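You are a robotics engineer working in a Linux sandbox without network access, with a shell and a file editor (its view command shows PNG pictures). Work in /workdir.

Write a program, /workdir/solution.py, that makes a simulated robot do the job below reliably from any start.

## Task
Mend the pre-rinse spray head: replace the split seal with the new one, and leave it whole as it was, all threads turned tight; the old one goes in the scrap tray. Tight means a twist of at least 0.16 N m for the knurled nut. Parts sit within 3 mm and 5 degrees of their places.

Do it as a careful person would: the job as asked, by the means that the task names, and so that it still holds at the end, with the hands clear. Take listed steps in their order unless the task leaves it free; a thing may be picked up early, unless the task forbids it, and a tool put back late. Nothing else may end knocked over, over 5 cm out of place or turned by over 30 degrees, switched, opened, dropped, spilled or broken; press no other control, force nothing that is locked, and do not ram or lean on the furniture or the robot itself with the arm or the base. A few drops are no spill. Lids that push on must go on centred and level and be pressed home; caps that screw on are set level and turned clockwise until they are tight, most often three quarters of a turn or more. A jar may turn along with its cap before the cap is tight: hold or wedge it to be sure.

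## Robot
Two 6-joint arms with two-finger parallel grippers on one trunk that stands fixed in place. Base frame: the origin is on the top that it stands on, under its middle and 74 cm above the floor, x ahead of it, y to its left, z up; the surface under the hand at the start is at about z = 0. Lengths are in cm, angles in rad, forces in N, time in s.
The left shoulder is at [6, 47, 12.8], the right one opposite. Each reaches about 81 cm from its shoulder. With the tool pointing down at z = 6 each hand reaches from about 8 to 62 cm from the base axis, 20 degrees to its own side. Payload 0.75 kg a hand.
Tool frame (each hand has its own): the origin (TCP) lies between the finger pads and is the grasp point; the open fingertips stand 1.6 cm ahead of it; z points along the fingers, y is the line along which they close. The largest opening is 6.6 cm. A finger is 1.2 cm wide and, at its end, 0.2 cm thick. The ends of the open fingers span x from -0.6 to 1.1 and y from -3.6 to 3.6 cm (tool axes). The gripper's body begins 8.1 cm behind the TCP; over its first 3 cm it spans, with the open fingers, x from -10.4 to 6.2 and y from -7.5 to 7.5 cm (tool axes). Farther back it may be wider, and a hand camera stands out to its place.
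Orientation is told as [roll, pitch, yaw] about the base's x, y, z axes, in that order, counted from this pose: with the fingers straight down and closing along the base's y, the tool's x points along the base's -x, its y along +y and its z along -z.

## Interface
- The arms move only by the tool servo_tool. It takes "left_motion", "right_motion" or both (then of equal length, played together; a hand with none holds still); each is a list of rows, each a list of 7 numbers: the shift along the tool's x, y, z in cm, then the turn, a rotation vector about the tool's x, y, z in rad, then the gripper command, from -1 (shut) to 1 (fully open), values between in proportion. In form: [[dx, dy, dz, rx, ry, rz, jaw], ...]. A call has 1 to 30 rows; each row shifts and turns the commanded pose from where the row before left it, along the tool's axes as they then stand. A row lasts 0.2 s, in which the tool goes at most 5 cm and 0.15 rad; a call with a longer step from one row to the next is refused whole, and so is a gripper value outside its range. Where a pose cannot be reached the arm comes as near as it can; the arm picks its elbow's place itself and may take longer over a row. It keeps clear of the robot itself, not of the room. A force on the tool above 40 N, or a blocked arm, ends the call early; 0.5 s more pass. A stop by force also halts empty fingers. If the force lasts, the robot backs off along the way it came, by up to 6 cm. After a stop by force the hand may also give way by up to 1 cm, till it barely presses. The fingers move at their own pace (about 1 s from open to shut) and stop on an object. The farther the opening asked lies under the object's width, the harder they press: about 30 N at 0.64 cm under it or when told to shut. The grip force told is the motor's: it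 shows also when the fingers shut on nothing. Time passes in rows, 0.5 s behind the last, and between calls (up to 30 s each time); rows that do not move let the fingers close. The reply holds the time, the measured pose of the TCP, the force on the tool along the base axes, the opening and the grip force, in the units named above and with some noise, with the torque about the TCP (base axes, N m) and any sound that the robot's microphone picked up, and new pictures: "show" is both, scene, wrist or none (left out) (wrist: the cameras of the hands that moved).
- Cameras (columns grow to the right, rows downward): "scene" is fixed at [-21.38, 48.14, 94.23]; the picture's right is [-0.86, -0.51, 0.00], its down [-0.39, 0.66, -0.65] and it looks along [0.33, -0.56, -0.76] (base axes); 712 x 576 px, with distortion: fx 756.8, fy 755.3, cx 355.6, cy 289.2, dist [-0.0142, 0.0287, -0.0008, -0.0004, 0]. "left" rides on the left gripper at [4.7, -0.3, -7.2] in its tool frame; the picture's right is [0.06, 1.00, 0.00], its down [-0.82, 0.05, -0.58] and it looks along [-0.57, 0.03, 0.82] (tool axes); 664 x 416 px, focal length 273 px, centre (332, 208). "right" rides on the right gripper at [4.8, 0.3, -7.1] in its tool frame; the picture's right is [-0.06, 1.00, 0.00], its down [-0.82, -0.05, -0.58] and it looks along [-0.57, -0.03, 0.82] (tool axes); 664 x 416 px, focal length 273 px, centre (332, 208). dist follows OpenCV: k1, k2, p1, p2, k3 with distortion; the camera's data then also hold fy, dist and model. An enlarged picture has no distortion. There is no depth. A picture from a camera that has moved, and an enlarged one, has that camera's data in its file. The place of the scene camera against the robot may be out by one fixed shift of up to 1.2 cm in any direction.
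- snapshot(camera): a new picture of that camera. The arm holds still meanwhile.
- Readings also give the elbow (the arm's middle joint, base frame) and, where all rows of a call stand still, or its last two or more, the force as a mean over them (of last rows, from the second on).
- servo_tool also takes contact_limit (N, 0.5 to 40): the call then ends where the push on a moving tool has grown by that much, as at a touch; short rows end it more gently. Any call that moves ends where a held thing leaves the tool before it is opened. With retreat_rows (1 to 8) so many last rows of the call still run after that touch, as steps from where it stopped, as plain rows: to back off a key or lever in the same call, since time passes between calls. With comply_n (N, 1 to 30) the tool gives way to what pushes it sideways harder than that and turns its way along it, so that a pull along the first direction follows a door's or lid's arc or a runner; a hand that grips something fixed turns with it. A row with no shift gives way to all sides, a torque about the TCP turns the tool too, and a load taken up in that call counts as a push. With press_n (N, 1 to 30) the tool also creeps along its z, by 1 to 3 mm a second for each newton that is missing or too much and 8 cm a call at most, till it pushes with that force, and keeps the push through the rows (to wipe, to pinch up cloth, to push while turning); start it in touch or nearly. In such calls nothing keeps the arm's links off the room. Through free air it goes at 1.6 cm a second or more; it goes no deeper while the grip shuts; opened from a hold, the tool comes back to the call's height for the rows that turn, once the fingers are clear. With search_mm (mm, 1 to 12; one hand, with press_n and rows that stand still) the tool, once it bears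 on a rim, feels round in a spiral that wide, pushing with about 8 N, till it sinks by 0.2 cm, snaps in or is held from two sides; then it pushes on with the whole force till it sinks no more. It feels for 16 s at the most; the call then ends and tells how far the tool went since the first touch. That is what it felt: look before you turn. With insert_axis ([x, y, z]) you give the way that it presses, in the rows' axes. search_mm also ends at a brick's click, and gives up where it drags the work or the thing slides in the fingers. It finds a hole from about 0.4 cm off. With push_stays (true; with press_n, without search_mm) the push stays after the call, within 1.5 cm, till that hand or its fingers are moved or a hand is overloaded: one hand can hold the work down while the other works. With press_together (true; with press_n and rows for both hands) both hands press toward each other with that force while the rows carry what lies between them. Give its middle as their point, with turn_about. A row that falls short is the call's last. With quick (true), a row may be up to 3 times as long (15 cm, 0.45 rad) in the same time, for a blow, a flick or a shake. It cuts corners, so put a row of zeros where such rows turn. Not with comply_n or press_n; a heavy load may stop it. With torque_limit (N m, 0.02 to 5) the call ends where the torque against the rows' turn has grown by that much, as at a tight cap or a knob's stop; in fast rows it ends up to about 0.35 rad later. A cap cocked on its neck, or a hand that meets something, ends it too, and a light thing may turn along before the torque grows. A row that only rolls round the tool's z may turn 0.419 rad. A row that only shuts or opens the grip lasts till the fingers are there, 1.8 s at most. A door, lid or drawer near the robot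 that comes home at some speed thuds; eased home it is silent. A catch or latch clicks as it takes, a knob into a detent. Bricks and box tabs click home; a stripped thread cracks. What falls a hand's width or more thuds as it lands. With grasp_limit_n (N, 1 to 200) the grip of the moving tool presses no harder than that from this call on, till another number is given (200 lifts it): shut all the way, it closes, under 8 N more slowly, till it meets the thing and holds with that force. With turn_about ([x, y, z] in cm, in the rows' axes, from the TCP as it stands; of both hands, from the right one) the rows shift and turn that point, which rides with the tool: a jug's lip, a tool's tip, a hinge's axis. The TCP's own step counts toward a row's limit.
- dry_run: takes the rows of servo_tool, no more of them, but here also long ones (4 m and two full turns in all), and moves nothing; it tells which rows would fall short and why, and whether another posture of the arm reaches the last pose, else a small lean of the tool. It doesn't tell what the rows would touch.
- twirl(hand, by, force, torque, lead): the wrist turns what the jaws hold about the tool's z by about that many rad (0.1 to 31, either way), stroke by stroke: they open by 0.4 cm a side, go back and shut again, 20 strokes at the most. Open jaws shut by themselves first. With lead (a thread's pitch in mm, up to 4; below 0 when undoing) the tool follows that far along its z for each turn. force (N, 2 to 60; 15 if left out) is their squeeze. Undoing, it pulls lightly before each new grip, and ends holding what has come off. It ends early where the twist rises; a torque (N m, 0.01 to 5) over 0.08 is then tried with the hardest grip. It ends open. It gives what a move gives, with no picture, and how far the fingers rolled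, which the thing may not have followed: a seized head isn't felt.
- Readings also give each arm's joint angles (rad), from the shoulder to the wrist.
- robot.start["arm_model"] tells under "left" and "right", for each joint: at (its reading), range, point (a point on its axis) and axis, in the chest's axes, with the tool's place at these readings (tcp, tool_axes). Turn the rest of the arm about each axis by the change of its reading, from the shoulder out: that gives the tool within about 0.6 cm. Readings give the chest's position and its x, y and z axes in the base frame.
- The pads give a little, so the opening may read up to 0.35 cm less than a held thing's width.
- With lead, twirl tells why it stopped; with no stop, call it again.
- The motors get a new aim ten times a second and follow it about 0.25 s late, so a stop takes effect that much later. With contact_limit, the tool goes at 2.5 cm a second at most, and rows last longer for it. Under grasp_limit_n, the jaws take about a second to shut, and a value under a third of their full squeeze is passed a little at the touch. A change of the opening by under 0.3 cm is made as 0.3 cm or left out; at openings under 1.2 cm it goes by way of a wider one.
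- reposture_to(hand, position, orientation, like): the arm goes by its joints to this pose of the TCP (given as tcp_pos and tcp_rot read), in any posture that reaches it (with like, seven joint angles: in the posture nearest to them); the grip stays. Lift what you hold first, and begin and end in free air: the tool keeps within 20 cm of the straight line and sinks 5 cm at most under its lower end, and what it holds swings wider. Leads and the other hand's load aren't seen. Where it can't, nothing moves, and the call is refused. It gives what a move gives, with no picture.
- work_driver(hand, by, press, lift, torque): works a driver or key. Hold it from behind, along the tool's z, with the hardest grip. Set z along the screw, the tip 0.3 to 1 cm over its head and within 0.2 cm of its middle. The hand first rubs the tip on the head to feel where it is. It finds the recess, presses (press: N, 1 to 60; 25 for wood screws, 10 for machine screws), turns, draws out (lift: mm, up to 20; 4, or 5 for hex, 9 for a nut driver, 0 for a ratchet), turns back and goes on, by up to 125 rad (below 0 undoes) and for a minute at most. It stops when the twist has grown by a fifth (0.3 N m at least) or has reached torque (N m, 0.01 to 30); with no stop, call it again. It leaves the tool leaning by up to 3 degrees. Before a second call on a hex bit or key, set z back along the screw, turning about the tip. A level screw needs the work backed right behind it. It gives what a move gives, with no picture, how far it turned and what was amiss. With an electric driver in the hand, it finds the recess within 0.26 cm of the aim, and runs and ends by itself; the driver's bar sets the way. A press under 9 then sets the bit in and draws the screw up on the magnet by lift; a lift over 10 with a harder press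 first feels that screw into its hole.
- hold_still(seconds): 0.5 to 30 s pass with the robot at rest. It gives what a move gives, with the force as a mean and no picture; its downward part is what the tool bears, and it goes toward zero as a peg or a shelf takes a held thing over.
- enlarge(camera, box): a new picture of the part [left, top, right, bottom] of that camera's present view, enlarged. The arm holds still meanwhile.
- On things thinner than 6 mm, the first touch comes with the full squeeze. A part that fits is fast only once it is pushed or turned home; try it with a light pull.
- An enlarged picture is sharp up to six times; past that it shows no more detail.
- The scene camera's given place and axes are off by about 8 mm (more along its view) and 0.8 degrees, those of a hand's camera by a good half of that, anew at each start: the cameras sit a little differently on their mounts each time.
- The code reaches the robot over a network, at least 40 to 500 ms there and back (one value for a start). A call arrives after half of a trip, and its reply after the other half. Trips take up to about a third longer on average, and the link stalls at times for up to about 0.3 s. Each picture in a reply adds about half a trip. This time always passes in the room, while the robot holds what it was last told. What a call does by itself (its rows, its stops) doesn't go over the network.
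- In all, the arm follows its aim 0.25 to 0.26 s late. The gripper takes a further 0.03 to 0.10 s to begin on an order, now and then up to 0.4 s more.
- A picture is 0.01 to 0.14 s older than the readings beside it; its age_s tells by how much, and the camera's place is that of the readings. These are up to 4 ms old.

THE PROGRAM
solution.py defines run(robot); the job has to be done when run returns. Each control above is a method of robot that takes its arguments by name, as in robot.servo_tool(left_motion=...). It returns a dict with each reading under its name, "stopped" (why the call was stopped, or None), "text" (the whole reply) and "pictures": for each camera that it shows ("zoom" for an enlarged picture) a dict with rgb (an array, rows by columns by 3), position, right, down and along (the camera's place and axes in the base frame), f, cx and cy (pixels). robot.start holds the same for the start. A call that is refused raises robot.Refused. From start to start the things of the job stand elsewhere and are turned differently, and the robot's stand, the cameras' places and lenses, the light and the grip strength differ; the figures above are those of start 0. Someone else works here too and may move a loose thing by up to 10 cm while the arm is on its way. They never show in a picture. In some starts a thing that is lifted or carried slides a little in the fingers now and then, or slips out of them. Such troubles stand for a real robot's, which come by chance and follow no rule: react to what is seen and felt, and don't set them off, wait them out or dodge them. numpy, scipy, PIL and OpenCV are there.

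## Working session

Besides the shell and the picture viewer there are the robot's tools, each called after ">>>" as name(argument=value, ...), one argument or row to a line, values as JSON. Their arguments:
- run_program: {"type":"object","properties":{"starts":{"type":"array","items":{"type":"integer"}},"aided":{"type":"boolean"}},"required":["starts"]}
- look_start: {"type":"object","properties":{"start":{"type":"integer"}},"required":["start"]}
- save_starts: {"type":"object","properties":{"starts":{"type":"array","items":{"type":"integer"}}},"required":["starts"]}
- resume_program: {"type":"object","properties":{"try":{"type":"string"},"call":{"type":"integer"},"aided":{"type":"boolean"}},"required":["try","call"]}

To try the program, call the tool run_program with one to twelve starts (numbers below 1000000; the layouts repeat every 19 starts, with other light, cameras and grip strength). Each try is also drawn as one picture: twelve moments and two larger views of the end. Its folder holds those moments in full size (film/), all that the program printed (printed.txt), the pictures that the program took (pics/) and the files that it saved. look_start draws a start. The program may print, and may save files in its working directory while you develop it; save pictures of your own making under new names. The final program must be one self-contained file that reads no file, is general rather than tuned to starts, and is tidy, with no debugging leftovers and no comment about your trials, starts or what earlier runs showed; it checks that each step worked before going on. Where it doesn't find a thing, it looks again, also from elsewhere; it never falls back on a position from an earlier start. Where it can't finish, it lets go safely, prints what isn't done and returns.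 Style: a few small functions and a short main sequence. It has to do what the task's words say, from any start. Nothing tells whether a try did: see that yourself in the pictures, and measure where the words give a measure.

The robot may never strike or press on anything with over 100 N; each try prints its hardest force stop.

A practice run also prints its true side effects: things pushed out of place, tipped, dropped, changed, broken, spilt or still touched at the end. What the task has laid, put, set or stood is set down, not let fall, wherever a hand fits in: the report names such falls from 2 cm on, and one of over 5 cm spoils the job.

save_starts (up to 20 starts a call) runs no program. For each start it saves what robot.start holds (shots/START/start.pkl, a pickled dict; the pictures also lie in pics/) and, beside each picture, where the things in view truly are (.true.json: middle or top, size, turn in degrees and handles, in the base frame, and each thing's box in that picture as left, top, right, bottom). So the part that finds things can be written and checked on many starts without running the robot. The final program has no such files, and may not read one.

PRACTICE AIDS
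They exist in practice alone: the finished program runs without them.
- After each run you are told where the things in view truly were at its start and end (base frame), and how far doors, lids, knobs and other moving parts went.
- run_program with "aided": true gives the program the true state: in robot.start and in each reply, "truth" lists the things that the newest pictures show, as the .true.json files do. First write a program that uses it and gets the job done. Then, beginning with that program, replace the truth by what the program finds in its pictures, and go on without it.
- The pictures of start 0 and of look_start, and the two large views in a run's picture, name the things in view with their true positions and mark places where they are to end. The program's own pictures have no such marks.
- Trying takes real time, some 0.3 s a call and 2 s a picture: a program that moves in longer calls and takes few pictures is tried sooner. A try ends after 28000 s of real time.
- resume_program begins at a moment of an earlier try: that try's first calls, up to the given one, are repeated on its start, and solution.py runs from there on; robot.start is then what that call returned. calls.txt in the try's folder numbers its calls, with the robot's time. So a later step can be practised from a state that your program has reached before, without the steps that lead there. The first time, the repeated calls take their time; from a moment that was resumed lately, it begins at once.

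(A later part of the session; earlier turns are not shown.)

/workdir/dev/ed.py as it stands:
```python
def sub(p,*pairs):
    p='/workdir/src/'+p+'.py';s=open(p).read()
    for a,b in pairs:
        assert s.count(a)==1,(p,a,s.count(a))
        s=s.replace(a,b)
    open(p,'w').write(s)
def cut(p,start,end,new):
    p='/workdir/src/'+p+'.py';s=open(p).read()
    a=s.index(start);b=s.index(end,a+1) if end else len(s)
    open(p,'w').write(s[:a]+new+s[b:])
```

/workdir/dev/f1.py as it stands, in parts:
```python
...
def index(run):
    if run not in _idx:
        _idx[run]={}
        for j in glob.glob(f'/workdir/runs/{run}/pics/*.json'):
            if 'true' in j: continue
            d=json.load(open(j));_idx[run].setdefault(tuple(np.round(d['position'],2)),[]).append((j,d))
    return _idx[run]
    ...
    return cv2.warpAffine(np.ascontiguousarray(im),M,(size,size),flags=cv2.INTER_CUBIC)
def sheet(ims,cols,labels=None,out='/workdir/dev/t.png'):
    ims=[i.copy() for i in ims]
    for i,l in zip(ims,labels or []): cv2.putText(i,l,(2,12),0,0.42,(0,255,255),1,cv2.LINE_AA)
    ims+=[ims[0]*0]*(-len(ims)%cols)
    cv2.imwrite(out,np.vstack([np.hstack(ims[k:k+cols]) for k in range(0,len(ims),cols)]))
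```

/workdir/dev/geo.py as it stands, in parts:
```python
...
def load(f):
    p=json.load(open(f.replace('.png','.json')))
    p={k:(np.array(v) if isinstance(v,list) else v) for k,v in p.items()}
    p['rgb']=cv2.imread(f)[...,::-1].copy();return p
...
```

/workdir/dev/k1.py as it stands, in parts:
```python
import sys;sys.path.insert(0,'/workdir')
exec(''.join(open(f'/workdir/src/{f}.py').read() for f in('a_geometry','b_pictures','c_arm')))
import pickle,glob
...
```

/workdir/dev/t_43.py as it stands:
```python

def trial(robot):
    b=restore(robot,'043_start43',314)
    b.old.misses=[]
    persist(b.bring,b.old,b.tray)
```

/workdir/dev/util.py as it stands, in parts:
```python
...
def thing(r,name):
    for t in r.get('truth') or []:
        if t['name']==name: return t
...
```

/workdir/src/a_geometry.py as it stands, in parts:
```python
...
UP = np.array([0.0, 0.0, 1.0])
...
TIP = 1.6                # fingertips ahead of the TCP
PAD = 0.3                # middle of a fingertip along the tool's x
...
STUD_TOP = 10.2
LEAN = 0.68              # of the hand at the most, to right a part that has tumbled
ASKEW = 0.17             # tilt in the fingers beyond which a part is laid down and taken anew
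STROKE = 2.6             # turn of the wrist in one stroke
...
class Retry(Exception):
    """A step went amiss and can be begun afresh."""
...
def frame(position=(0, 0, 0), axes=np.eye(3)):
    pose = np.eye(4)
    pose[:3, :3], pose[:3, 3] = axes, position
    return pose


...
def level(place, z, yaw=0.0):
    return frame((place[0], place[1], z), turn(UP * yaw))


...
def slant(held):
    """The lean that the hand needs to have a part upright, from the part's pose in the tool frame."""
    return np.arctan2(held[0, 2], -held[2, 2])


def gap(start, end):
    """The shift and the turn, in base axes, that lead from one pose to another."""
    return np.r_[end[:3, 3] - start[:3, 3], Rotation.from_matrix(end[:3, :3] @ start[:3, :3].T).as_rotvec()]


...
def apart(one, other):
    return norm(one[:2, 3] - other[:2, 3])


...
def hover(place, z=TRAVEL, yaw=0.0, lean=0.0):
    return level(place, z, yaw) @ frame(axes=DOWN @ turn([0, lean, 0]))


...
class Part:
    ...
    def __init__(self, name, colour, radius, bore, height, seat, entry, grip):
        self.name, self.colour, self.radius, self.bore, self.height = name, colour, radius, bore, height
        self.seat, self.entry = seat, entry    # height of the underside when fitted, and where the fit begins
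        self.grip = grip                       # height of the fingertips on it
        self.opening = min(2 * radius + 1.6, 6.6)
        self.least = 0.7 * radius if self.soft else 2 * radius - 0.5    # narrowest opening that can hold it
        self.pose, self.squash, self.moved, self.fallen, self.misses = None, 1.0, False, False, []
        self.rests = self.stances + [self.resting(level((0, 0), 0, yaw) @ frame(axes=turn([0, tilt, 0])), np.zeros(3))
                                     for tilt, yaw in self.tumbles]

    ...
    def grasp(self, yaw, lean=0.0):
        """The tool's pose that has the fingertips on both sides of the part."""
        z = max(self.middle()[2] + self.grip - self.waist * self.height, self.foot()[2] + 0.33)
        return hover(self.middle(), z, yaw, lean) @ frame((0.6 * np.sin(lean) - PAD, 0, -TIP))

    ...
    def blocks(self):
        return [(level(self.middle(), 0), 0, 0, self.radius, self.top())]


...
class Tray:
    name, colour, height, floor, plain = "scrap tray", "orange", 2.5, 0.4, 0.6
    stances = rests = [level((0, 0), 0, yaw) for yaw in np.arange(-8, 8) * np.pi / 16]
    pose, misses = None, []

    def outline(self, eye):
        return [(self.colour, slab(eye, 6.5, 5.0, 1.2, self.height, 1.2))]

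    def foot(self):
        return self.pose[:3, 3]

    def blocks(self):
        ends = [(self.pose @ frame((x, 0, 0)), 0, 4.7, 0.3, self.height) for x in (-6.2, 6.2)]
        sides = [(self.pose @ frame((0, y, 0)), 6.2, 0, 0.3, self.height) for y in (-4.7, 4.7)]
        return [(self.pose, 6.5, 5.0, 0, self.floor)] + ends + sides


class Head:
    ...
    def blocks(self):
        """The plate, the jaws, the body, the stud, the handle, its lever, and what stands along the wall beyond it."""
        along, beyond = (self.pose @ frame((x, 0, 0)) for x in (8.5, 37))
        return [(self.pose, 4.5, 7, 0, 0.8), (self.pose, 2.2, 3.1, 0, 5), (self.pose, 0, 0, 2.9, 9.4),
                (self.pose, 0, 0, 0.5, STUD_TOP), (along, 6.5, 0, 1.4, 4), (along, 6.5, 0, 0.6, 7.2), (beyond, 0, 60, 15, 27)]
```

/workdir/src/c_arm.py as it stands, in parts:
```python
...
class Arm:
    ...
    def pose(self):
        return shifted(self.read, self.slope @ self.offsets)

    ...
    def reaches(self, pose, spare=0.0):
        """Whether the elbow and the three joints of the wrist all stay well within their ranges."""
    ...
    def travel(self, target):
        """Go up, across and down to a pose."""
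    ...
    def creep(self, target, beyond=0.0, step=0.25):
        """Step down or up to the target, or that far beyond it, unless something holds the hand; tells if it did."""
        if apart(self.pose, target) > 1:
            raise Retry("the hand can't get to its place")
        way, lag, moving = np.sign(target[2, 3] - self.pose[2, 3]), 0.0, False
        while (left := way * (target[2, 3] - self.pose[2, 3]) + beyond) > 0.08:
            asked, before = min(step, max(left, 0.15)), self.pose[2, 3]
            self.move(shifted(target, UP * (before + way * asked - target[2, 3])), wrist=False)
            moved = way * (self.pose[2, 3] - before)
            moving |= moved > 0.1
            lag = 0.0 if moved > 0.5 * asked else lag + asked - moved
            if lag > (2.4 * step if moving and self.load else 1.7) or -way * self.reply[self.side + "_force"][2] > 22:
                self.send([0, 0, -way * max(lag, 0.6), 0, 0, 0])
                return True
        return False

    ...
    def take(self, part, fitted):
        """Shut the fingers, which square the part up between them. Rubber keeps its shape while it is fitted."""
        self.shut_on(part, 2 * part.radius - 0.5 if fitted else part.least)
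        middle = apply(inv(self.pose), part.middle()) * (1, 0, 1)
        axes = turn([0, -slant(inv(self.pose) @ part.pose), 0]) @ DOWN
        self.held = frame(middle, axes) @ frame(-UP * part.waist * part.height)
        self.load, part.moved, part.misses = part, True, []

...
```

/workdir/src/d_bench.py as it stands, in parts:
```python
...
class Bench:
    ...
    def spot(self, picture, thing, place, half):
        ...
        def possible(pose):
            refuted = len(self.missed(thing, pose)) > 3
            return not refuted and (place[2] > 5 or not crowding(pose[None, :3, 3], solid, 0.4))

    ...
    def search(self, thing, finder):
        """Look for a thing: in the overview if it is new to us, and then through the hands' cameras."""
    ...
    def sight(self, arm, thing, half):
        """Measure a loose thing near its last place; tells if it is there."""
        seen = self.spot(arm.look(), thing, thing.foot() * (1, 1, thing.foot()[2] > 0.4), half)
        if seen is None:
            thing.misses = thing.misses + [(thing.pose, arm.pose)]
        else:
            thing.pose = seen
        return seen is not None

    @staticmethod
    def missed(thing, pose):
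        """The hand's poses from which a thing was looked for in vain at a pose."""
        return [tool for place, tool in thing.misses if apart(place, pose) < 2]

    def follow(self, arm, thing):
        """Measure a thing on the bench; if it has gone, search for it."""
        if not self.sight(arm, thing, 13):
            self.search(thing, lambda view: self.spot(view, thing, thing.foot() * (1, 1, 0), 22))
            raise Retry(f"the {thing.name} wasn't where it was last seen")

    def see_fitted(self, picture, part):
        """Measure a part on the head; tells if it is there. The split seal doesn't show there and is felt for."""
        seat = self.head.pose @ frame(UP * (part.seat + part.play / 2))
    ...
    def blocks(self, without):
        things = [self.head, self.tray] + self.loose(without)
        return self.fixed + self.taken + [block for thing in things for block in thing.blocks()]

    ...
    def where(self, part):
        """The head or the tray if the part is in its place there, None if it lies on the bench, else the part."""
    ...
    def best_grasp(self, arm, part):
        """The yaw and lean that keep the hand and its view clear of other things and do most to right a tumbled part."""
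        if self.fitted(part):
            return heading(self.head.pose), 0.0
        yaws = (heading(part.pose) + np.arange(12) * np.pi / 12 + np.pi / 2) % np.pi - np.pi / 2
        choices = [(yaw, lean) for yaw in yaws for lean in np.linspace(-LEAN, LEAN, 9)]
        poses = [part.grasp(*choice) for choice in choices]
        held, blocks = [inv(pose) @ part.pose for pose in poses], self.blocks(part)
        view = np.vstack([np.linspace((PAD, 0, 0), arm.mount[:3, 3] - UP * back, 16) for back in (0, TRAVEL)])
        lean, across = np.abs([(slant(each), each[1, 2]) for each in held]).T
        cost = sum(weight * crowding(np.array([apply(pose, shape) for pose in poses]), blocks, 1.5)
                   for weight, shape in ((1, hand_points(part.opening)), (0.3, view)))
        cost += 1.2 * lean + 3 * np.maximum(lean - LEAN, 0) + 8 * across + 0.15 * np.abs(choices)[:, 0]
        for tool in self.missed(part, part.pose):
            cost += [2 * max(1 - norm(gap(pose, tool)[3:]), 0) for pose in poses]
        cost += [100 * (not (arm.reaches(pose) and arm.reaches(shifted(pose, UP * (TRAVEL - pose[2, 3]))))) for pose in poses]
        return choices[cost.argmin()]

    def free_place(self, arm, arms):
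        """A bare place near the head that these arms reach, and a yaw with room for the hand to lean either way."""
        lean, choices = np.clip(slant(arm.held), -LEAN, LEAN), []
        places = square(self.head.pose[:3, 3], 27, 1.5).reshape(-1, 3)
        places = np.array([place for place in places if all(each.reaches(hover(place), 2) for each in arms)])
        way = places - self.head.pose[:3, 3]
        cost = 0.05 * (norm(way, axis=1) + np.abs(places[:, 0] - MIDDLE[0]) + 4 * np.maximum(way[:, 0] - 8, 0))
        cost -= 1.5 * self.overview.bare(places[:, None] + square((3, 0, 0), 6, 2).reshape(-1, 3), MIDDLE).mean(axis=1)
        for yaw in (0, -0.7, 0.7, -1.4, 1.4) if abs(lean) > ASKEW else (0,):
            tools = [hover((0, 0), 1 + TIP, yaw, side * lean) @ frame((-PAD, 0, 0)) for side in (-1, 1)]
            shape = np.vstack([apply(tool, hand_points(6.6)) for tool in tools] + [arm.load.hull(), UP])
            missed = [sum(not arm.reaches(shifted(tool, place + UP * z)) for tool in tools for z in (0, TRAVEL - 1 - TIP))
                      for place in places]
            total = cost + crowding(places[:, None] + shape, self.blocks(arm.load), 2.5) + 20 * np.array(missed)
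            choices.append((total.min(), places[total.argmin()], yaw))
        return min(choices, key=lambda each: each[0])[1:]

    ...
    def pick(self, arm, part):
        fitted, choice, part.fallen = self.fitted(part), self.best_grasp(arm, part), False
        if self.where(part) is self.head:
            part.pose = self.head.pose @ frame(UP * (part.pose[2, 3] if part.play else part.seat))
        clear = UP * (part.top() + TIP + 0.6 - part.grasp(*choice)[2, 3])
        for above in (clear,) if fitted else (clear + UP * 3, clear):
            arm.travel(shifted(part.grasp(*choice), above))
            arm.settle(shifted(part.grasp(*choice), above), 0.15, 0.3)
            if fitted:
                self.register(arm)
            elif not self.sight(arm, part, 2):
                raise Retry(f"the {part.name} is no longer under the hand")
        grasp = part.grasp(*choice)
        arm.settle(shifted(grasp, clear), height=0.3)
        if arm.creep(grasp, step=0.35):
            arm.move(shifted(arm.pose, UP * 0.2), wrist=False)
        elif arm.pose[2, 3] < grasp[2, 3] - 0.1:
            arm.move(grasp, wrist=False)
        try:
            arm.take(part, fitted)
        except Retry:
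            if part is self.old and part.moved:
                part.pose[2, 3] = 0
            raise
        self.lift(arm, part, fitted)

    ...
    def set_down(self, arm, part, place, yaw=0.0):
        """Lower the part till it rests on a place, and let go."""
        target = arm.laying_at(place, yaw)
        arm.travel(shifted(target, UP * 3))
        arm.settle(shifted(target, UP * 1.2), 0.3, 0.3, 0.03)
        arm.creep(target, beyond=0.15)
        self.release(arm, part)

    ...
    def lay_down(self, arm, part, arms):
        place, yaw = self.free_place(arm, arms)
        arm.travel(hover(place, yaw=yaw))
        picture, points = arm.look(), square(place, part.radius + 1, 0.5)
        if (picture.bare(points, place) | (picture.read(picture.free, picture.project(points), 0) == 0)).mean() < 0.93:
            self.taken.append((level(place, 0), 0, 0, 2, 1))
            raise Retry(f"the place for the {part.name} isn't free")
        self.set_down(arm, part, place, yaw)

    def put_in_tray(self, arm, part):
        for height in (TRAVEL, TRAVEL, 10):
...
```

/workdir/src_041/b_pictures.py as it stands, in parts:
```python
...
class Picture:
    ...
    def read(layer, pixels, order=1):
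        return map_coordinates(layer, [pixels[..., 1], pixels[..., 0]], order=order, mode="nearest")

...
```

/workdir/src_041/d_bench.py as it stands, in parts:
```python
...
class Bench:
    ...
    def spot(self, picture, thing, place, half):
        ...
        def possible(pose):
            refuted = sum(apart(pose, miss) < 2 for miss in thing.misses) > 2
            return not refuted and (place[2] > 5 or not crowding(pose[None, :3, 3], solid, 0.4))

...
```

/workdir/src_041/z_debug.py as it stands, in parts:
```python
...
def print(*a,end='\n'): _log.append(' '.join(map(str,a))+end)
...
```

>>> resume_program(
  try="043_start43",
  call=314,
  aided=true,
)

```text
start 43: the program crashed; ended at 771 s after 237 calls; force stops 9, the hardest at 45 N; side effects: spray old seal is still touched; picture: runs/044_start43/film.png
truly, at the start (base frame, cm): new seal middle [11.9, -28.9, 0.5], turned 62.0 degrees; spray face middle [12.5, -8.0, 8.4], turned -90.0 degrees; bumper ring middle [12.5, -8.0, 7.7], turned -90.0 degrees; knurled nut middle [12.5, -8.0, 9.9], turned -90.0 degrees; spray scrap top [15.2, 8.3, 0.4], turned -104.0 degrees; tap spares box middle [51.5, -54.0, 5.0], turned -95.0 degrees
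truly, at the end (base frame, cm): new seal middle [11.9, -28.9, 0.5], turned 62.0 degrees; spray face middle [14.1, -21.5, 0.5], turned -91.0 degrees; bumper ring middle [20.2, -30.6, 1.7], turned -91.0 degrees; knurled nut middle [20.2, -21.7, 1.1], turned 143.0 degrees; split seal middle [4.5, -0.5, 15.2], turned -52.0 degrees; spray scrap top [15.2, 8.3, 0.4], turned -104.0 degrees; scrap tray middle [15.2, 8.3, 1.3], turned -104.0 degrees; leaflet middle [47.4, -4.0, 13.3], turned -106.0 degrees
 0.01 -0.01 -0.  ] jaw 0.58 -> [28.89, -5.34, 2.78] F [4.8, 24.4, 10.8] w 5.01 
     [486 692s] right 1 rows [ 0.05 -0.21  0.53  0.01 -0.01 -0.01] jaw 0.58 -> [28.86, -5.36, 2.79] F [3.7, 22.3, 11.8] w 4.95 
     [487 692s] right 1 rows [ 0.05 -0.04  0.37  0.02 -0.01 -0.  ] jaw 0.58 -> [28.86, -5.37, 2.78] F [-1.0, 6.6, 10.5] w 4.92 
     [488 694s] right 1 rows [ 0.07 -0.28  0.69  0.02 -0.01 -0.01] jaw 0.58 -> [28.88, -5.37, 2.74] F [2.3, 20.4, 16.1] w 4.9 
     [489 695s] right 1 rows [ 0.06 -0.17  0.49  0.01 -0.01 -0.  ] jaw 0.58 -> [28.93, -5.32, 2.76] F [3.2, 6.2, 0.2] w 5.08 stopped in row 1 (right hand): the force on the tool passed its limit 
Again, since stopped in row 1 (right hand): the force on the tool passed its limit at 40 N (the readings are from after the stop); the commanded pose is now the measured one.
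  find right split seal [489 695s]
   grasp [-0.79 -0.68]
   sight split seal True 1.0 [29.95 -5.74 -0.22] tilt 0.4 0.0 z 16.7  true [29.2, -4.5, 0.5] tilt 0
  pick right split seal [495 703s]
   grasp [-1.05 -0.51]
   sight split seal True 0.94 [29.32 -5.91 -0.05] tilt 0.1 0.0 z 5.9  true [29.2, -4.5, 0.5] tilt 0
   sight split seal True 0.91 [29.3  -5.86  0.  ] tilt 0.4 0.0 z 3.0  true [29.2, -4.5, 0.5] tilt 0
   creep False [-0.06  0.12  0.08] F [-0.1, 8.7, 11.4]
   shut 1.7 33.0
  lay_down right split seal [513 727s]
   place [-14.4  -0.4   0. ] 0.7
   held split seal 0.83 [ 1.02 -0.03  1.47] [-29.35   3.16] w 1.68 bel [ 4.63 -1.86 14.99]  true [4.7, -0.6, 14.7] tilt 16
Again, since the hand can't get to its place.
  lay_down right split seal [532 750s]
   place [-14.4  -0.4   0. ] 0.7
   held split seal 0.81 [ 1.05 -0.03  1.42] [-29.73   2.67] w 1.68 bel [ 4.49 -1.79 15.38]  true [4.6, -0.5, 15.0] tilt 16
Again, since the hand can't get to its place.

Traceback (most recent call last):
  File "solution.py", line 1247, in run
    try: _run3(robot)
         ~~~~~^^^^^^^
  File "solution.py", line 1229, in run
    try: trial(robot)
         ~~~~~^^^^^^^
  File "solution.py", line 1253, in trial
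    persist(b.bring,b.old,b.tray)
    ~~~~~~~^^^^^^^^^^^^^^^^^^^^^^
  File "solution.py", line 1114, in persist
    raise GiveUp("the same step went amiss again and again")
<run_path>.GiveUp: the same step went amiss again and again
```

```bash
cd /workdir && grep -v "^     \[" runs/044_start43/printed.txt | cut -c1-150 | head -70; grep -m1 "STOP" -A6 runs/044_start43/printed.txt | cut -c1-170; ls runs/044_start43/pics | head -30
```

```text
  find right split seal [314 0s]
   grasp [-1.05 -0.68]
   sight split seal False 0 [29.61 -6.2  -0.58] tilt 0.3 0.0 z 18.7  true [29.2, -4.5, 0.5] tilt 0
Again, since the split seal wasn't where it was last seen.
  find right split seal [325 482s]
   grasp [ 0.79 -0.51]
   sight split seal True 0.61 [29.6  -5.54 -0.7 ] tilt 0.5 0.0 z 16.1  true [29.2, -4.5, 0.5] tilt 0
  pick right split seal [328 486s]
   grasp [-0.79 -0.68]
   sight split seal True 0.88 [29.4  -5.82  0.06] tilt 0.3 0.0 z 5.1  true [29.2, -4.5, 0.5] tilt 0
   STOP
Again, since stopped in row 1 (right hand): the force on the tool passed its limit at 40 N (the readings are from after the stop); the commanded pose 
  find right split seal [338 501s]
   grasp [-0.79 -0.68]
   sight split seal True 1.0 [29.96 -5.75 -0.23] tilt 0.3 0.0 z 16.7  true [29.2, -4.5, 0.5] tilt 0
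  pick right split seal [344 509s]
   grasp [-0.79 -0.68]
   sight split seal True 0.94 [29.4  -5.83  0.03] tilt 0.3 0.0 z 5.7  true [29.2, -4.5, 0.5] tilt 0
   STOP
Again, since stopped in row 1 (right hand): the force on the tool passed its limit at 40 N (the readings are from after the stop); the commanded pose 
  find right split seal [358 526s]
   grasp [-0.79 -0.68]
   sight split seal True 0.98 [30.02 -5.75 -0.2 ] tilt 0.3 0.0 z 16.7  true [29.2, -4.5, 0.5] tilt 0
  pick right split seal [364 535s]
   grasp [-0.79 -0.68]
   sight split seal True 0.87 [29.42 -5.84  0.03] tilt 0.0 0.0 z 6.0  true [29.2, -4.5, 0.5] tilt 0
   STOP
Again, since stopped in row 1 (right hand): the force on the tool passed its limit at 42 N (the readings are from after the stop); the commanded pose 
  find right split seal [376 550s]
   grasp [-0.79 -0.68]
   sight split seal True 0.98 [29.99 -5.82 -0.21] tilt 0.3 0.0 z 16.6  true [29.2, -4.5, 0.5] tilt 0
  pick right split seal [382 558s]
   grasp [-0.79 -0.68]
   sight split seal True 0.9 [29.43 -5.84  0.07] tilt 0.2 0.0 z 5.9  true [29.2, -4.5, 0.5] tilt 0
   STOP
Again, since stopped in row 1 (right hand): the force on the tool passed its limit at 40 N (the readings are from after the stop); the commanded pose 
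  find right split seal [393 572s]
   grasp [-0.79 -0.68]
   sight split seal True 0.97 [29.99 -5.88 -0.22] tilt 0.4 0.0 z 15.2  true [29.2, -4.5, 0.5] tilt 0
  pick right split seal [399 580s]
   grasp [-0.79 -0.68]
   sight split seal True 0.91 [29.41 -5.85  0.08] tilt 0.1 0.0 z 5.9  true [29.2, -4.5, 0.5] tilt 0
   STOP
Again, since stopped in row 1 (right hand): the force on the tool passed its limit at 40 N (the readings are from after the stop); the commanded pose 
  find right split seal [414 598s]
   grasp [-0.79 -0.68]
   sight split seal True 1.0 [29.94 -5.75 -0.23] tilt 0.2 0.0 z 16.7  true [29.2, -4.5, 0.5] tilt 0
  pick right split seal [420 607s]
   grasp [-0.79 -0.68]
   sight split seal True 0.89 [29.39 -5.82  0.04] tilt 0.2 -0.0 z 5.6  true [29.2, -4.5, 0.5] tilt 0
   STOP
Again, since stopped in row 1 (right hand): the force on the tool passed its limit at 40 N (the readings are from after the stop); the commanded pose 
  find right split seal [431 620s]
   grasp [-0.79 -0.68]
   sight split seal True 0.98 [30.01 -5.78 -0.24] tilt 0.4 0.0 z 16.6  true [29.2, -4.5, 0.5] tilt 0
  pick right split seal [437 629s]
   grasp [-0.79 -0.68]
   sight split seal True 0.93 [29.39 -5.82  0.07] tilt 0.1 0.0 z 5.9  true [29.2, -4.5, 0.5] tilt 0
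   STOP
Again, since stopped in row 1 (right hand): the force on the tool passed its limit at 40 N (the readings are from after the stop); the commanded pose 
  find right split seal [450 645s]
   grasp [-0.79 -0.68]
   sight split seal True 0.98 [30.04 -5.78 -0.24] tilt 0.1 0.0 z 16.4  true [29.2, -4.5, 0.5] tilt 0
  pick right split seal [456 653s]
   grasp [-0.79 -0.68]
   sight split seal True 0.88 [29.39 -5.82  0.08] tilt 0.1 0.0 z 5.5  true [29.2, -4.5, 0.5] tilt 0
   STOP
Again, since stopped in row 1 (right hand): the force on the tool passed its limit at 45 N (the readings are from after the stop); the commanded pose 
  find right split seal [467 667s]
   grasp [-0.79 -0.68]
   STOP
     [334 497s] right 1 rows [-0.03 -0.22  0.5   0.02  0.    0.02] jaw 0.58 -> [28.9, -5.32, 2.75] F [5.3, 25.0, 17.2] w 5.06 
     [335 498s] right 1 rows [ 0.04 -0.22  0.46  0.01 -0.01 -0.01] jaw 0.58 -> [28.88, -5.34, 2.76] F [6.1, 29.4, 18.6] w 4.99 
     [336 499s] right 1 rows [ 0.05 -0.19  0.47  0.01 -0.01 -0.  ] jaw 0.58 -> [28.89, -5.35, 2.75] F [5.1, 27.1, 20.3] w 4.99 
     [337 500s] right 1 rows [ 0.05 -0.06  0.29  0.02  0.    0.01] jaw 0.58 -> [28.88, -5.37, 2.75] F [0.4, 7.5, 17.8] w 4.92 
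     [338 501s] right 1 rows [ 0.07 -0.28  0.62  0.01 -0.01 -0.01] jaw 0.58 -> [28.93, -5.31, 2.78] F [2.0, 6.3, -0.2] w 5.13 stopped in row 1 (right hand): the force on 
Again, since stopped in row 1 (right hand): the force on the tool passed its limit at 40 N (the readings are from after the stop); the commanded pose is now the measured 
365_right.json
365_right.png
370_right.json
370_right.png
374_right.json
374_right.png
377_right.json
377_right.png
390_right.json
390_right.png
398_right.json
398_right.png
411_right.json
411_right.png
416_right.json
416_right.png
430_right.json
430_right.png
435_right.json
435_right.png
448_right.json
448_right.png
456_right.json
456_right.png
470_right.json
470_right.png
475_right.json
475_right.png
487_right.json
487_right.png
```

```bash
cd /workdir && python3 - <<'E'
import json,glob
for n in range(19):
    T={}
    for f in glob.glob(f'shots/{n}/pics/*.true.json'):
        d=json.load(open(f))
        for t in (d if isinstance(d,list) else d.get('things',[])): T[t['name']]=t
    h=T['knurled nut']['centre'] if 'knurled nut' in T else None
    l=T.get('leaflet');b=T.get('tap spares box')
    print(n,h,l and {k:v for k,v in l.items() if k not in('name','box')},b and b['centre'])
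E
```

```text
0 [17.5, -8.0, 9.9] {'centre': [53.6, -8.1, 13.3], 'size': [42.0, 19.3, 26.5], 'yaw': -86.0, 'tilt': 0, 'foot_top_z': [0.0, 26.5]} [56.5, -54.0, 5.0]
1 [12.5, 7.0, 9.9] {'centre': [45.2, 11.0, 13.3], 'size': [42.0, 19.3, 26.5], 'yaw': -106.0, 'tilt': 0, 'foot_top_z': [0.0, 26.5]} [51.5, -39.0, 5.0]
2 [12.5, -8.0, 9.9] None [51.5, -54.0, 5.0]
3 [17.5, -3.0, 9.9] {'centre': [46.2, -8.4, 13.3], 'size': [42.0, 19.3, 26.5], 'yaw': -75.0, 'tilt': 0, 'foot_top_z': [0.0, 26.5]} None
4 [22.5, 7.0, 9.9] {'centre': [55.2, -4.3, 13.3], 'size': [42.0, 19.3, 26.5], 'yaw': -99.0, 'tilt': 0, 'foot_top_z': [0.0, 26.5]} None
5 [12.5, -8.0, 9.9] None [51.5, -54.0, 5.0]
6 [12.5, 2.0, 9.9] {'centre': [44.4, -4.4, 13.3], 'size': [42.0, 19.3, 26.5], 'yaw': -80.0, 'tilt': 0, 'foot_top_z': [0.0, 26.5]} [51.5, -44.0, 5.0]
7 [22.5, 2.0, 9.9] {'centre': [57.9, -2.9, 13.3], 'size': [42.0, 19.3, 26.5], 'yaw': -96.0, 'tilt': 0, 'foot_top_z': [0.0, 26.5]} None
8 [27.5, -8.0, 9.9] {'centre': [66.7, 0.0, 13.3], 'size': [42.0, 19.3, 26.5], 'yaw': -93.0, 'tilt': 0, 'foot_top_z': [0.0, 26.5]} None
9 [27.5, -3.0, 9.9] {'centre': [58.4, 5.7, 13.3], 'size': [42.0, 19.3, 26.5], 'yaw': -102.0, 'tilt': 0, 'foot_top_z': [0.0, 26.5]} None
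10 [22.5, -13.0, 9.9] {'centre': [48.2, -1.4, 13.3], 'size': [42.0, 19.3, 26.5], 'yaw': -72.0, 'tilt': 0, 'foot_top_z': [0.0, 26.5]} [61.5, -59.0, 5.0]
11 [12.5, -3.0, 9.9] {'centre': [51.1, -8.9, 13.3], 'size': [42.0, 19.3, 26.5], 'yaw': -92.0, 'tilt': 0, 'foot_top_z': [0.0, 26.5]} None
12 [27.5, -13.0, 9.9] {'centre': [60.9, -7.3, 13.3], 'size': [42.0, 19.3, 26.5], 'yaw': -96.0, 'tilt': 0, 'foot_top_z': [0.0, 26.5]} None
13 [32.5, -8.0, 9.9] {'centre': [59.5, -14.4, 13.3], 'size': [42.0, 19.3, 26.5], 'yaw': -107.0, 'tilt': 0, 'foot_top_z': [0.0, 26.5]} None
14 [22.5, 2.0, 9.9] {'centre': [56.7, 3.6, 13.3], 'size': [42.0, 19.3, 26.5], 'yaw': -87.0, 'tilt': 0, 'foot_top_z': [0.0, 26.5]} [61.5, -44.0, 5.0]
15 [17.5, -8.0, 9.9] {'centre': [52.5, -15.8, 13.3], 'size': [42.0, 19.3, 26.5], 'yaw': -105.0, 'tilt': 0, 'foot_top_z': [0.0, 26.5]} None
16 [22.5, 2.0, 9.9] {'centre': [59.7, 12.5, 13.3], 'size': [42.0, 19.3, 26.5], 'yaw': -97.0, 'tilt': 0, 'foot_top_z': [0.0, 26.5]} None
17 [12.5, 7.0, 9.9] {'centre': [44.4, 13.4, 13.3], 'size': [42.0, 19.3, 26.5], 'yaw': -104.0, 'tilt': 0, 'foot_top_z': [0.0, 26.5]} [51.5, -39.0, 5.0]
18 [22.5, -13.0, 9.9] {'centre': [62.2, -6.6, 13.3], 'size': [42.0, 19.3, 26.5], 'yaw': -89.0, 'tilt': 0, 'foot_top_z': [0.0, 26.5]} None
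```

View /workdir/runs/044_start43/film.png

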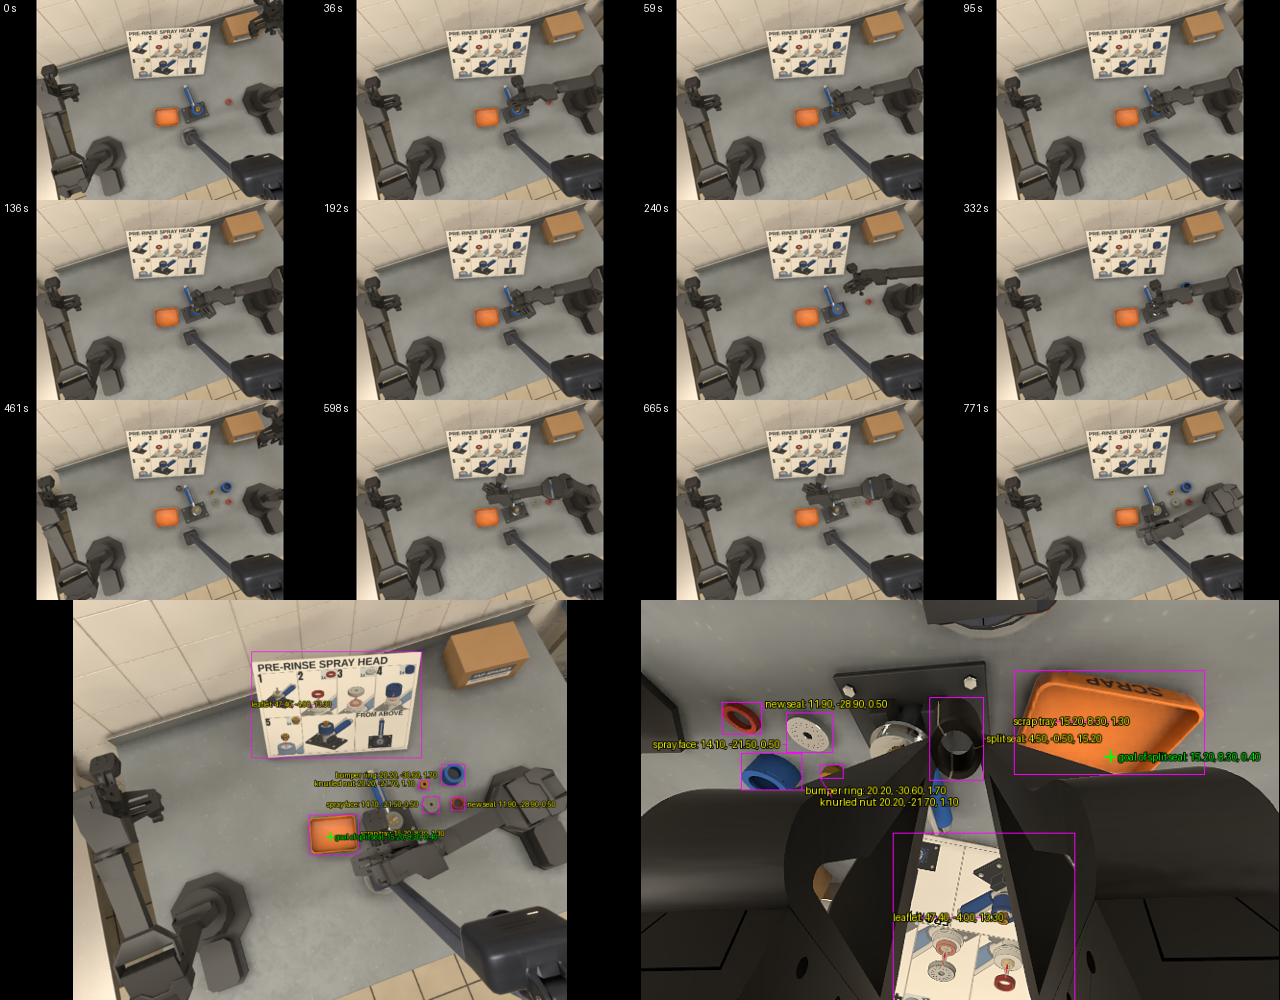

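```bash
cd /workdir && python3 - <<'E'
import sys;sys.path.insert(0,'/workdir/dev')
from ed import *
cut('a_geometry','        """The plate, the jaws','(beyond, 0, 60, 15, 27)]','@@') if False else None
s=open('src/a_geometry.py').read()
i=s.index('        """The plate, the jaws')
s=s[:i]+'''        """The plate, the jaws, the body, the stud, the handle, its lever, and in steps what leans on the wall beyond it."""
        along = self.pose @ frame((8.5, 0, 0))
        beyond = [(self.pose @ frame((x + 15, 0, 0)), 15, 60, 0, height) for x, height in ((22, 4), (26, 12), (31, 27))]
        return [(self.pose, 4.5, 7, 0, 0.8), (self.pose, 2.2, 3.1, 0, 5), (self.pose, 0, 0, 2.9, 9.4),
                (self.pose, 0, 0, 0.5, STUD_TOP), (along, 6.5, 0, 1.4, 4), (along, 6.5, 0, 0.6, 7.2)] + beyond


'''
open('src/a_geometry.py','w').write(s)
sub('a_geometry',("self.pose, self.squash, self.moved, self.fallen, self.misses = None, 1.0, False, False, []",
"""self.pose, self.squash, self.moved, self.fallen = None, 1.0, False, False
        self.misses, self.tries = [], []       # its poses where it wasn't seen; its and the tool's in approaches that failed"""),
("""    pose, misses = None, []

    def outline(self, eye):
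        return [(self.colour, slab""","""    pose, misses, tries = None, [], []

    def outline(self, eye):
        return [(self.colour, slab"""))
sub('c_arm',("self.load, part.moved, part.misses = part, True, []","self.load, part.moved, part.misses, part.tries = part, True, [], []"))
sub('d_bench',("refuted = len(self.missed(thing, pose)) > 3","refuted = sum(apart(pose, miss) < 2 for miss in thing.misses) > 2"),
("thing.misses = thing.misses + [(thing.pose, arm.pose)]","thing.misses, thing.tries = thing.misses + [thing.pose], thing.tries + [(thing.pose, arm.pose)]"),
('''    @staticmethod
    def missed(thing, pose):
        """The hand's poses from which a thing was looked for in vain at a pose."""
        return [tool for place, tool in thing.misses if apart(place, pose) < 2]

''',''),
("""        for tool in self.missed(part, part.pose):
            cost += [2 * max(1 - norm(gap(pose, tool)[3:]), 0) for pose in poses]
""","""        for place, tool in part.tries:
            cost += [(apart(place, part.pose) < 2) * max(1 - norm(gap(pose, tool)[3:]), 0) for pose in poses]
"""),
("""        if self.where(part) is self.head:
            part.pose = self.head.pose @ frame(UP * (part.pose""","""        part.tries.append((part.pose, part.grasp(*choice)))
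        if self.where(part) is self.head:
            part.pose = self.head.pose @ frame(UP * (part.pose"""),
("return self.fixed + self.taken + [block","return self.fixed + [block"),
('''and a yaw with room for the hand to lean either way."""
        lean, choices = np.clip(slant(arm.held), -LEAN, LEAN), []
''','''and a yaw with room for the hand now and at the next grasp."""
        lean, choices = np.clip(slant(arm.held), -LEAN, LEAN), []
        leans = (lean, -lean * (abs(slant(arm.held)) > 1.5 * LEAN))
'''),
("for place in places if all(each.reaches(hover(place), 2) for each in arms)])","for place in places if place[0] > 3 and all(each.reaches(hover(place), 2) for each in arms)])"),
("tools = [hover((0, 0), 1 + TIP, yaw, side * lean) @ frame((-PAD, 0, 0)) for side in (-1, 1)]","tools = [hover((0, 0), 1 + TIP, yaw, each) @ frame((-PAD, 0, 0)) for each in leans]"),
("self.blocks(arm.load), 2.5)","self.blocks(arm.load) + self.taken, 2.5)"),
("""        arm.travel(hover(place, yaw=yaw))
""","""        self.taken.append((level(place, 0), 0, 0, 2, 1))    # not to be chosen again, unless all goes well
        arm.travel(hover(place, yaw=yaw))
"""),
("""            self.taken.append((level(place, 0), 0, 0, 2, 1))
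            raise Retry(f"the place for the {part.name} isn't free")
        self.set_down(arm, part, place, yaw)
""","""            raise Retry(f"the place for the {part.name} isn't free")
        self.set_down(arm, part, place, yaw)
        self.taken.pop()
"""))
E
tail -5 src/a_geometry.py; dev/mk dev/t_43.py
```

```text
        beyond = [(self.pose @ frame((x + 15, 0, 0)), 15, 60, 0, height) for x, height in ((22, 4), (26, 12), (31, 27))]
        return [(self.pose, 4.5, 7, 0, 0.8), (self.pose, 2.2, 3.1, 0, 5), (self.pose, 0, 0, 2.9, 9.4),
                (self.pose, 0, 0, 0.5, STUD_TOP), (along, 6.5, 0, 1.4, 4), (along, 6.5, 0, 0.6, 7.2)] + beyond


1254 solution.py
```

>>> resume_program(
  try="043_start43",
  call=314,
  aided=true,
)

```text
start 43: the program ran to its end; ended at 597 s after 94 calls; force stops 0; side effects: none; picture: runs/045_start43/film.png
truly, at the start (base frame, cm): new seal middle [11.9, -28.9, 0.5], turned 62.0 degrees; spray face middle [12.5, -8.0, 8.4], turned -90.0 degrees; bumper ring middle [12.5, -8.0, 7.7], turned -90.0 degrees; knurled nut middle [12.5, -8.0, 9.9], turned -90.0 degrees; spray scrap top [15.2, 8.3, 0.4], turned -104.0 degrees; tap spares box middle [51.5, -54.0, 5.0], turned -95.0 degrees
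truly, at the end (base frame, cm): new seal middle [11.9, -28.9, 0.5], turned 62.0 degrees; spray face middle [14.1, -21.5, 0.5], turned -91.0 degrees; bumper ring middle [20.2, -30.6, 1.7], turned -91.0 degrees; knurled nut middle [20.2, -21.7, 1.1], turned 143.0 degrees; split seal middle [15.1, 8.4, 0.9], turned -15.0 degrees; spray scrap top [15.2, 8.3, 0.4], turned -104.0 degrees; scrap tray middle [15.2, 8.3, 1.3], turned -104.0 degrees; tap spares box middle [51.5, -54.0, 5.0], turned -95.0 degrees; leaflet middle [47.4, -4.0, 13.3], turned -106.0 degrees
  find right split seal [314 0s]
   grasp [-1.57 -0.34]
   sight split seal True 0.98 [29.37 -5.93 -0.38] tilt 0.1 0.0 z 16.4  true [29.2, -4.5, 0.5] tilt 0
  pick right split seal [320 472s]
   grasp [-1.57 -0.34]
   sight split seal True 0.92 [29.17 -5.93 -0.14] tilt 0.1 0.0 z 5.7  true [29.2, -4.5, 0.5] tilt 0
   sight split seal True 0.88 [29.14 -5.86 -0.04] tilt 0.4 0.0 z 2.7  true [29.2, -4.5, 0.5] tilt 0
   creep False [-0.01 -0.01  0.05] F [-4.2, -9.7, 2.2]
   shut 1.7 32.7
  lay_down right split seal [338 495s]
   place [24.6  1.1  0. ] 0
   held split seal 0.89 [ 0.66 -0.01  1.97] [-19.12   0.35] w 1.7 bel [23.93  1.04 14.73]  true [23.9, 2.4, 14.9] tilt 20
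   creep True [ 0.07  0.05 -0.03] F [1.7, 4.2, 3.3]
  find left split seal [363 533s]
   grasp [1.3 0. ]
   sight split seal True 1.0 [24.37  0.73 -0.55] tilt 0.2 0.0 z 16.0  true [24.4, 2.0, 0.5] tilt 0
  pick left split seal [367 541s]
   sight split seal True 0.92 [24.53  0.6  -0.28] tilt 0.1 0.0 z 5.6  true [24.4, 2.0, 0.5] tilt 0
   sight split seal True 0.97 [24.52  0.59 -0.25] tilt 0.3 0.0 z 3.0  true [24.4, 2.0, 0.5] tilt 0
   creep False [0.05 0.02 0.04] F [-4.6, 12.3, 1.3]
   shut 1.7 33.6
  put_in_tray left split seal [389 570s]
   held split seal 0.9 [0.3  0.01 2.06] [ 1.8  -0.07] w 1.7 bel [14.76  7.   14.64]  true [14.6, 8.4, 14.9] tilt 1
   sight scrap tray True 1.0 [15.31  6.91 -0.09] tilt 0.3 76.0 z 16.3  true [15.2, 8.3, 1.3] tilt 0
   held split seal 0.94 [0.3  0.01 2.07] [ 1.84 -0.12] w 1.7 bel [14.77  7.03 14.58]  true [14.6, 8.4, 14.8] tilt 1
   sight scrap tray True 1.0 [15.29  6.93 -0.09] tilt 0.3 76.0 z 16.2  true [15.2, 8.3, 1.3] tilt 0
   held split seal 0.9 [0.27 0.01 2.1 ] [ 2.89 -0.15] w 1.7 bel [14.95  7.05  8.38]  true [14.8, 8.4, 8.6] tilt 1
   sight scrap tray True 1.0 [15.26  6.94 -0.07] tilt 0.2 76.0 z 10.0  true [15.2, 8.3, 1.3] tilt 0
   creep False [-0.09  0.02 -0.09] F [-3.1, 10.4, 1.0]
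  find left split seal [404 591s]
   sight split seal True 0.91 [15.37  6.94 -0.24] tilt 0.2 0.0 z 16.3  true [15.1, 8.4, 0.9] tilt 0
   sight scrap tray True 1.0 [15.29  6.93 -0.05] tilt 0.3 76.0 z 16.3  true [15.2, 8.3, 1.3] tilt 0
```

```bash
cd /workdir && grep -n "STOP" -B8 -A12 runs/043_start61/log.txt | cut -c1-190; grep -n "^survey" runs/043_start*/log.txt | cut -c10-150; grep -n "scrap tray wasn" -B8 -A8 runs/043_start51/log.txt | cut -c1-170; grep -n "slipped" -B8 -A14 runs/043_start51/log.txt | cut -c1-170
```

```text
92-   grasp [ 0.   -0.17]
93-   sight new seal True 1.0 [12.66  2.29 -0.1 ] tilt 0.2 0.0 z 5.5  true [13.6, 2.5, 0.5] tilt 0
94-   sight new seal True 1.0 [12.63  2.32 -0.07] tilt 0.0 0.0 z 3.1  true [13.6, 2.5, 0.5] tilt 0
95-   creep False [0.11 0.05 0.02] F [-0.9, 11.7, 0.0]
96-   shut 1.74 32.7
97-  lay_down left new seal [402 542s]
98-   place [23.1 33.4  0. ] -0.7
99-   held new seal 0.86 [0.61 0.   1.68] [-10.84   0.67] w 1.71 bel [22.57 33.92 14.8 ]  true [22.6, 34.5, 14.8] tilt 10
100:   STOP
101-     [410 560s] left 1 rows [-0.14 -0.01  0.21  0.    0.01  0.  ] jaw -1.00 -> [23.49, 34.89, 2.01] F [-5.9, 4.1, 1.9] w 1.71 
102-     [411 561s] left 1 rows [-0.26 -0.01  0.27  0.    0.01  0.  ] jaw -1.00 -> [23.62, 34.77, 1.75] F [-6.4, 6.1, 2.0] w 1.71 
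103-     [412 562s] left 1 rows [-0.09  0.    0.25  0.    0.01  0.  ] jaw -1.00 -> [23.66, 34.75, 1.66] F [-13.6, 10.6, 13.6] w 1.71 
104-     [413 563s] left 1 rows [-0.06  0.    0.15  0.    0.01  0.  ] jaw -1.00 -> [23.69, 34.72, 1.64] F [-15.7, 13.4, 20.0] w 1.71 
105-     [414 564s] left 1 rows [-0.01  0.01  0.15  0.    0.01 -0.  ] jaw -1.00 -> [23.71, 34.7, 1.62] F [0.3, -0.5, 4.0] w 1.71 stopped in row 1 (left hand): the force on the tool passed it
106-Again, since stopped in row 1 (left hand): the force on the tool passed its limit at 40 N (the readings are from after the stop); the commanded pose is now the measured one.
107-  lay_down left new seal [415 566s]
108-   place [23.1 33.4  0. ] -0.7
109-   held new seal 0.76 [0.59 0.01 1.67] [-9.06  0.06] w 1.71 bel [22.63 33.36 14.68]  true [22.6, 34.0, 14.7] tilt 7
110-   creep True [-0.06 -0.1   0.01] F [-4.8, 6.2, 0.9]
111-  find left new seal [431 591s]
112-   grasp [-0.69  0.  ]
start43/log.txt:7:survey [19 32s] [12.6 -9.4] 0.3 tray [15.04  6.81] seal [ 12.13 -30.91]
start51/log.txt:7:survey [21 37s] [32.9 -8.8] 0.3 tray [23.27  4.42] seal [ 13.83 -12.52]
start52/log.txt:7:survey [20 33s] [20.7  0.3] -0.4 tray [18.23 28.84] seal [ 10.96 -10.77]
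start53/log.txt:7:survey [19 37s] [18.2 -7.8] -0.6 tray [25.44  9.06] seal [ 12.59 -19.04]
start54/log.txt:7:survey [19 38s] [22.1  2.4] -0.4 tray [10.04 16.06] seal [33.33  8.6 ]
start55/log.txt:7:survey [19 28s] [12.1  8.2] -0.7 tray [11.73 26.66] seal [  7.04 -11.85]
start56/log.txt:7:survey [18 27s] [ 23.7 -12.3] -0.0 tray [21.93 11.31] seal [ 17.36 -20.14]
start57/log.txt:7:survey [19 29s] [17.  -8.5] -0.6 tray [14.76  6.22] seal [  6.03 -15.53]
start58/log.txt:7:survey [66 127s] [12.7  5.8] -0.1 tray [ 53.67 -34.03] seal [ 10.2  -15.96]
start59/log.txt:7:survey [18 30s] [13.2 -7.6] -0.5 tray [16.84  8.24] seal [ 15.44 -24.15]
start60/log.txt:7:survey [26 57s] [16.9 -2.1] 4.7 tray [15.79 14.57] seal [24.98 -4.78]
start61/log.txt:7:survey [18 33s] [21.6  6.4] -0.5 tray [26.35 21.74] seal [ 29.42 -15.11]
89-   sight split seal True 0.97 [11.61 -4.45 -0.14] tilt 0.2 0.0 z 5.7  true [11.3, -3.7, 0.5] tilt 0
90-   sight split seal True 0.98 [11.61 -4.45 -0.1 ] tilt 0.8 0.0 z 2.8  true [11.3, -3.7, 0.5] tilt 0
91-   creep False [-0.04  0.01 -0.03] F [-0.2, 9.1, 1.6]
92-   shut 1.73 30.8
93-  put_in_tray left split seal [382 537s]
94-   held split seal 0.94 [0.27 0.01 1.95] [ 1.29 -0.19] w 1.73 bel [23.07  4.39 14.92]  true [22.7, 5.2, 15.1] tilt 1
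95-   sight scrap tray False 0.54 [23.27  4.42  0.41] tilt 0.2 60.0 z 16.4  true [22.9, 5.4, 1.3] tilt 0
96-   held split seal 0.86 [0.31 0.03 1.92] [ 0.4 -1.4] w 1.73 bel [15.67  8.14 20.2 ]  true [15.3, 8.9, 20.3] tilt 0
97:Again, since the scrap tray wasn't where it was last seen.
98-  put_in_tray left split seal [387 544s]
99-   held split seal 0.88 [0.26 0.02 1.96] [ 1.61 -1.19] w 1.73 bel [23.08  4.65 14.47]  true [22.7, 5.5, 14.6] tilt 0
100-   sight scrap tray True 1.0 [23.2   4.59 -0.02] tilt 0.1 60.0 z 16.0  true [22.9, 5.4, 1.3] tilt 0
101-   held split seal 0.88 [0.26 0.02 1.96] [ 1.64 -1.17] w 1.73 bel [23.11  4.61 14.49]  true [22.8, 5.4, 14.6] tilt 0
102-   sight scrap tray True 1.0 [23.21  4.61 -0.01] tilt 0.1 60.0 z 16.0  true [22.9, 5.4, 1.3] tilt 0
103-   held split seal 0.82 [0.25 0.03 2.03] [ 1.01 -2.09] w 1.73 bel [22.86  4.75  8.01]  true [22.5, 5.6, 8.2] tilt 1
104-   sight scrap tray True 1.0 [23.21  4.58 -0.04] tilt 0.2 60.0 z 9.6  true [22.9, 5.4, 1.3] tilt 0
105-   creep False [-0.05  0.04 -0.18] F [-5.6, 14.1, -0.3]
48-   creep False [-0.02  0.01 -0.04] F [-0.8, -1.9, 2.1]
49-   shut 4.59 31.1
50-   STOP
51-     [258 378s] right 1 rows [ 0.01 -0.02 -0.6  -0.01 -0.01  0.  ] jaw -1.00 -> [32.65, -7.94, 10.15] F [4.3, 6.8, -4.3] w 4.59 
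52-     [259 379s] right 1 rows [ 0.04 -0.06 -0.6  -0.01 -0.01  0.  ] jaw -1.00 -> [32.68, -7.87, 10.84] F [6.7, 7.9, -3.6] w 4.59 
53-     [260 380s] right 1 rows [ 0.07 -0.12 -0.6  -0.01 -0.01  0.  ] jaw -1.00 -> [32.68, -7.91, 11.56] F [8.0, 12.9, -0.2] w 4.59 
54-     [261 381s] right 1 rows [ 0.06 -0.07 -0.6  -0.01 -0.01 -0.  ] jaw -1.00 -> [32.65, -7.98, 12.23] F [9.4, 13.0, 0.0] w 4.29 
55-     [262 383s] right 1 rows [ 0.02 -0.01 -0.41 -0.01 -0.   -0.  ] jaw -1.00 -> [32.54, -8.2, 12.31] F [-6.1, -9.1, -4.5] w 0.0 stopped in row 1 (right hand): the held
56:Again, since the spray face slipped out of the fingers.
57-  find right spray face [263 384s]
58-   reg 0.96 err [ 0.41 -0.84  0.08 -0.51 -0.38 -1.56] z 16.1
59-   reg 0.96 err [ 0.43 -0.85  0.09 -0.48 -0.36 -1.58] z 14.4
60-   fitted spray face True 1.0 [-0.01  0.    0.02  0.07 -0.68 30.  ]
61-  pick right spray face [270 393s]
62-   reg 0.95 err [ 0.44 -0.86  0.09 -0.55 -0.4  -1.52] z 10.9
63-   creep False [ 0.   -0.09 -0.04] F [-7.9, -11.1, -0.9]
64-   shut 4.59 31.1
65-   creep False [-0.08  0.09  0.21] F [7.4, 9.1, -1.5]
66-  lay_down right spray face [290 416s]
67-   place [ 29.9 -23.8   0. ] 0
68-   held spray face 0.98 [ 0.32 -0.    1.88] [ 0.97 -1.04] w 4.59 bel [ 29.55 -23.91  14.63]  true [29.4, -23.1, 14.7] tilt 2
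69-   creep True [-0.   -0.02 -0.05] F [-6.7, -5.8, 2.7]
70-  find right spray face [312 443s]
```

```bash
cd /workdir && python3 - <<'E'
import glob,re,numpy as np
rows=[]
for f in glob.glob('runs/04[0-3]_*/log.txt')+glob.glob('runs/03[89]_*/log.txt'):
    last=''
    for l in open(f):
        m=re.match(r'\s+(pick|lay_down|fit_on|put_in_tray)',l)
        if m:last=m.group(1)
        if l.strip().startswith('shut'): last='lift'
        m=re.search(r'creep (True|False) \[(.*?)\] F \[(.*?)\]',l)
        if m: rows.append((last,m.group(1),float(m.group(3).split(',')[2])))
import collections
d=collections.defaultdict(list)
for a,b,c in rows:d[a,b].append(c)
for k,v in sorted(d.items()): print(k,len(v),np.percentile(v,[0,2,50,90,98,100]).round(1))
E
```

```text
('fit_on', 'True') 142 [-6.5 -4.9 -0.4  2.5  3.1  4.7]
('lay_down', 'False') 123 [-1.6 -0.9  2.5 10.6 18.6 21.1]
('lay_down', 'True') 49 [-1.5 -0.9  3.2  5.7  6.8  7.9]
('lift', 'False') 181 [-8.1 -7.8 -3.5  0.5  2.2  3.1]
('lift', 'True') 2 [4.3 4.3 4.6 4.9 5.  5. ]
('pick', 'False') 398 [-3.8 -2.8  0.9  3.3  4.7 20.7]
('pick', 'True') 14 [-8.  -6.8  2.9  6.5  7.2  7.3]
('put_in_tray', 'False') 22 [-0.3 -0.3  2.3  6.1 12.1 12.6]
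('put_in_tray', 'True') 10 [-2.  -1.6  4.2  5.2  5.4  5.5]
```

```bash
cd /workdir && python3 - <<'E'
import sys;sys.path.insert(0,'/workdir/dev')
from ed import *
sub('c_arm',("""            if lag > (2.4 * step if moving and self.load else 1.7) or -way * self.reply[self.side + "_force"][2] > 22:
""","""            push = self.reply[self.side + "_force"][2]
            if lag > (2.4 * step if moving and self.load else 1.7) or (push < -22 if way > 0 else push > 14):
"""))
sub('a_geometry',("ASKEW = 0.17 ","ASKEW = 0.22 "))
E
dev/mk
```

```text
1250 solution.py
```

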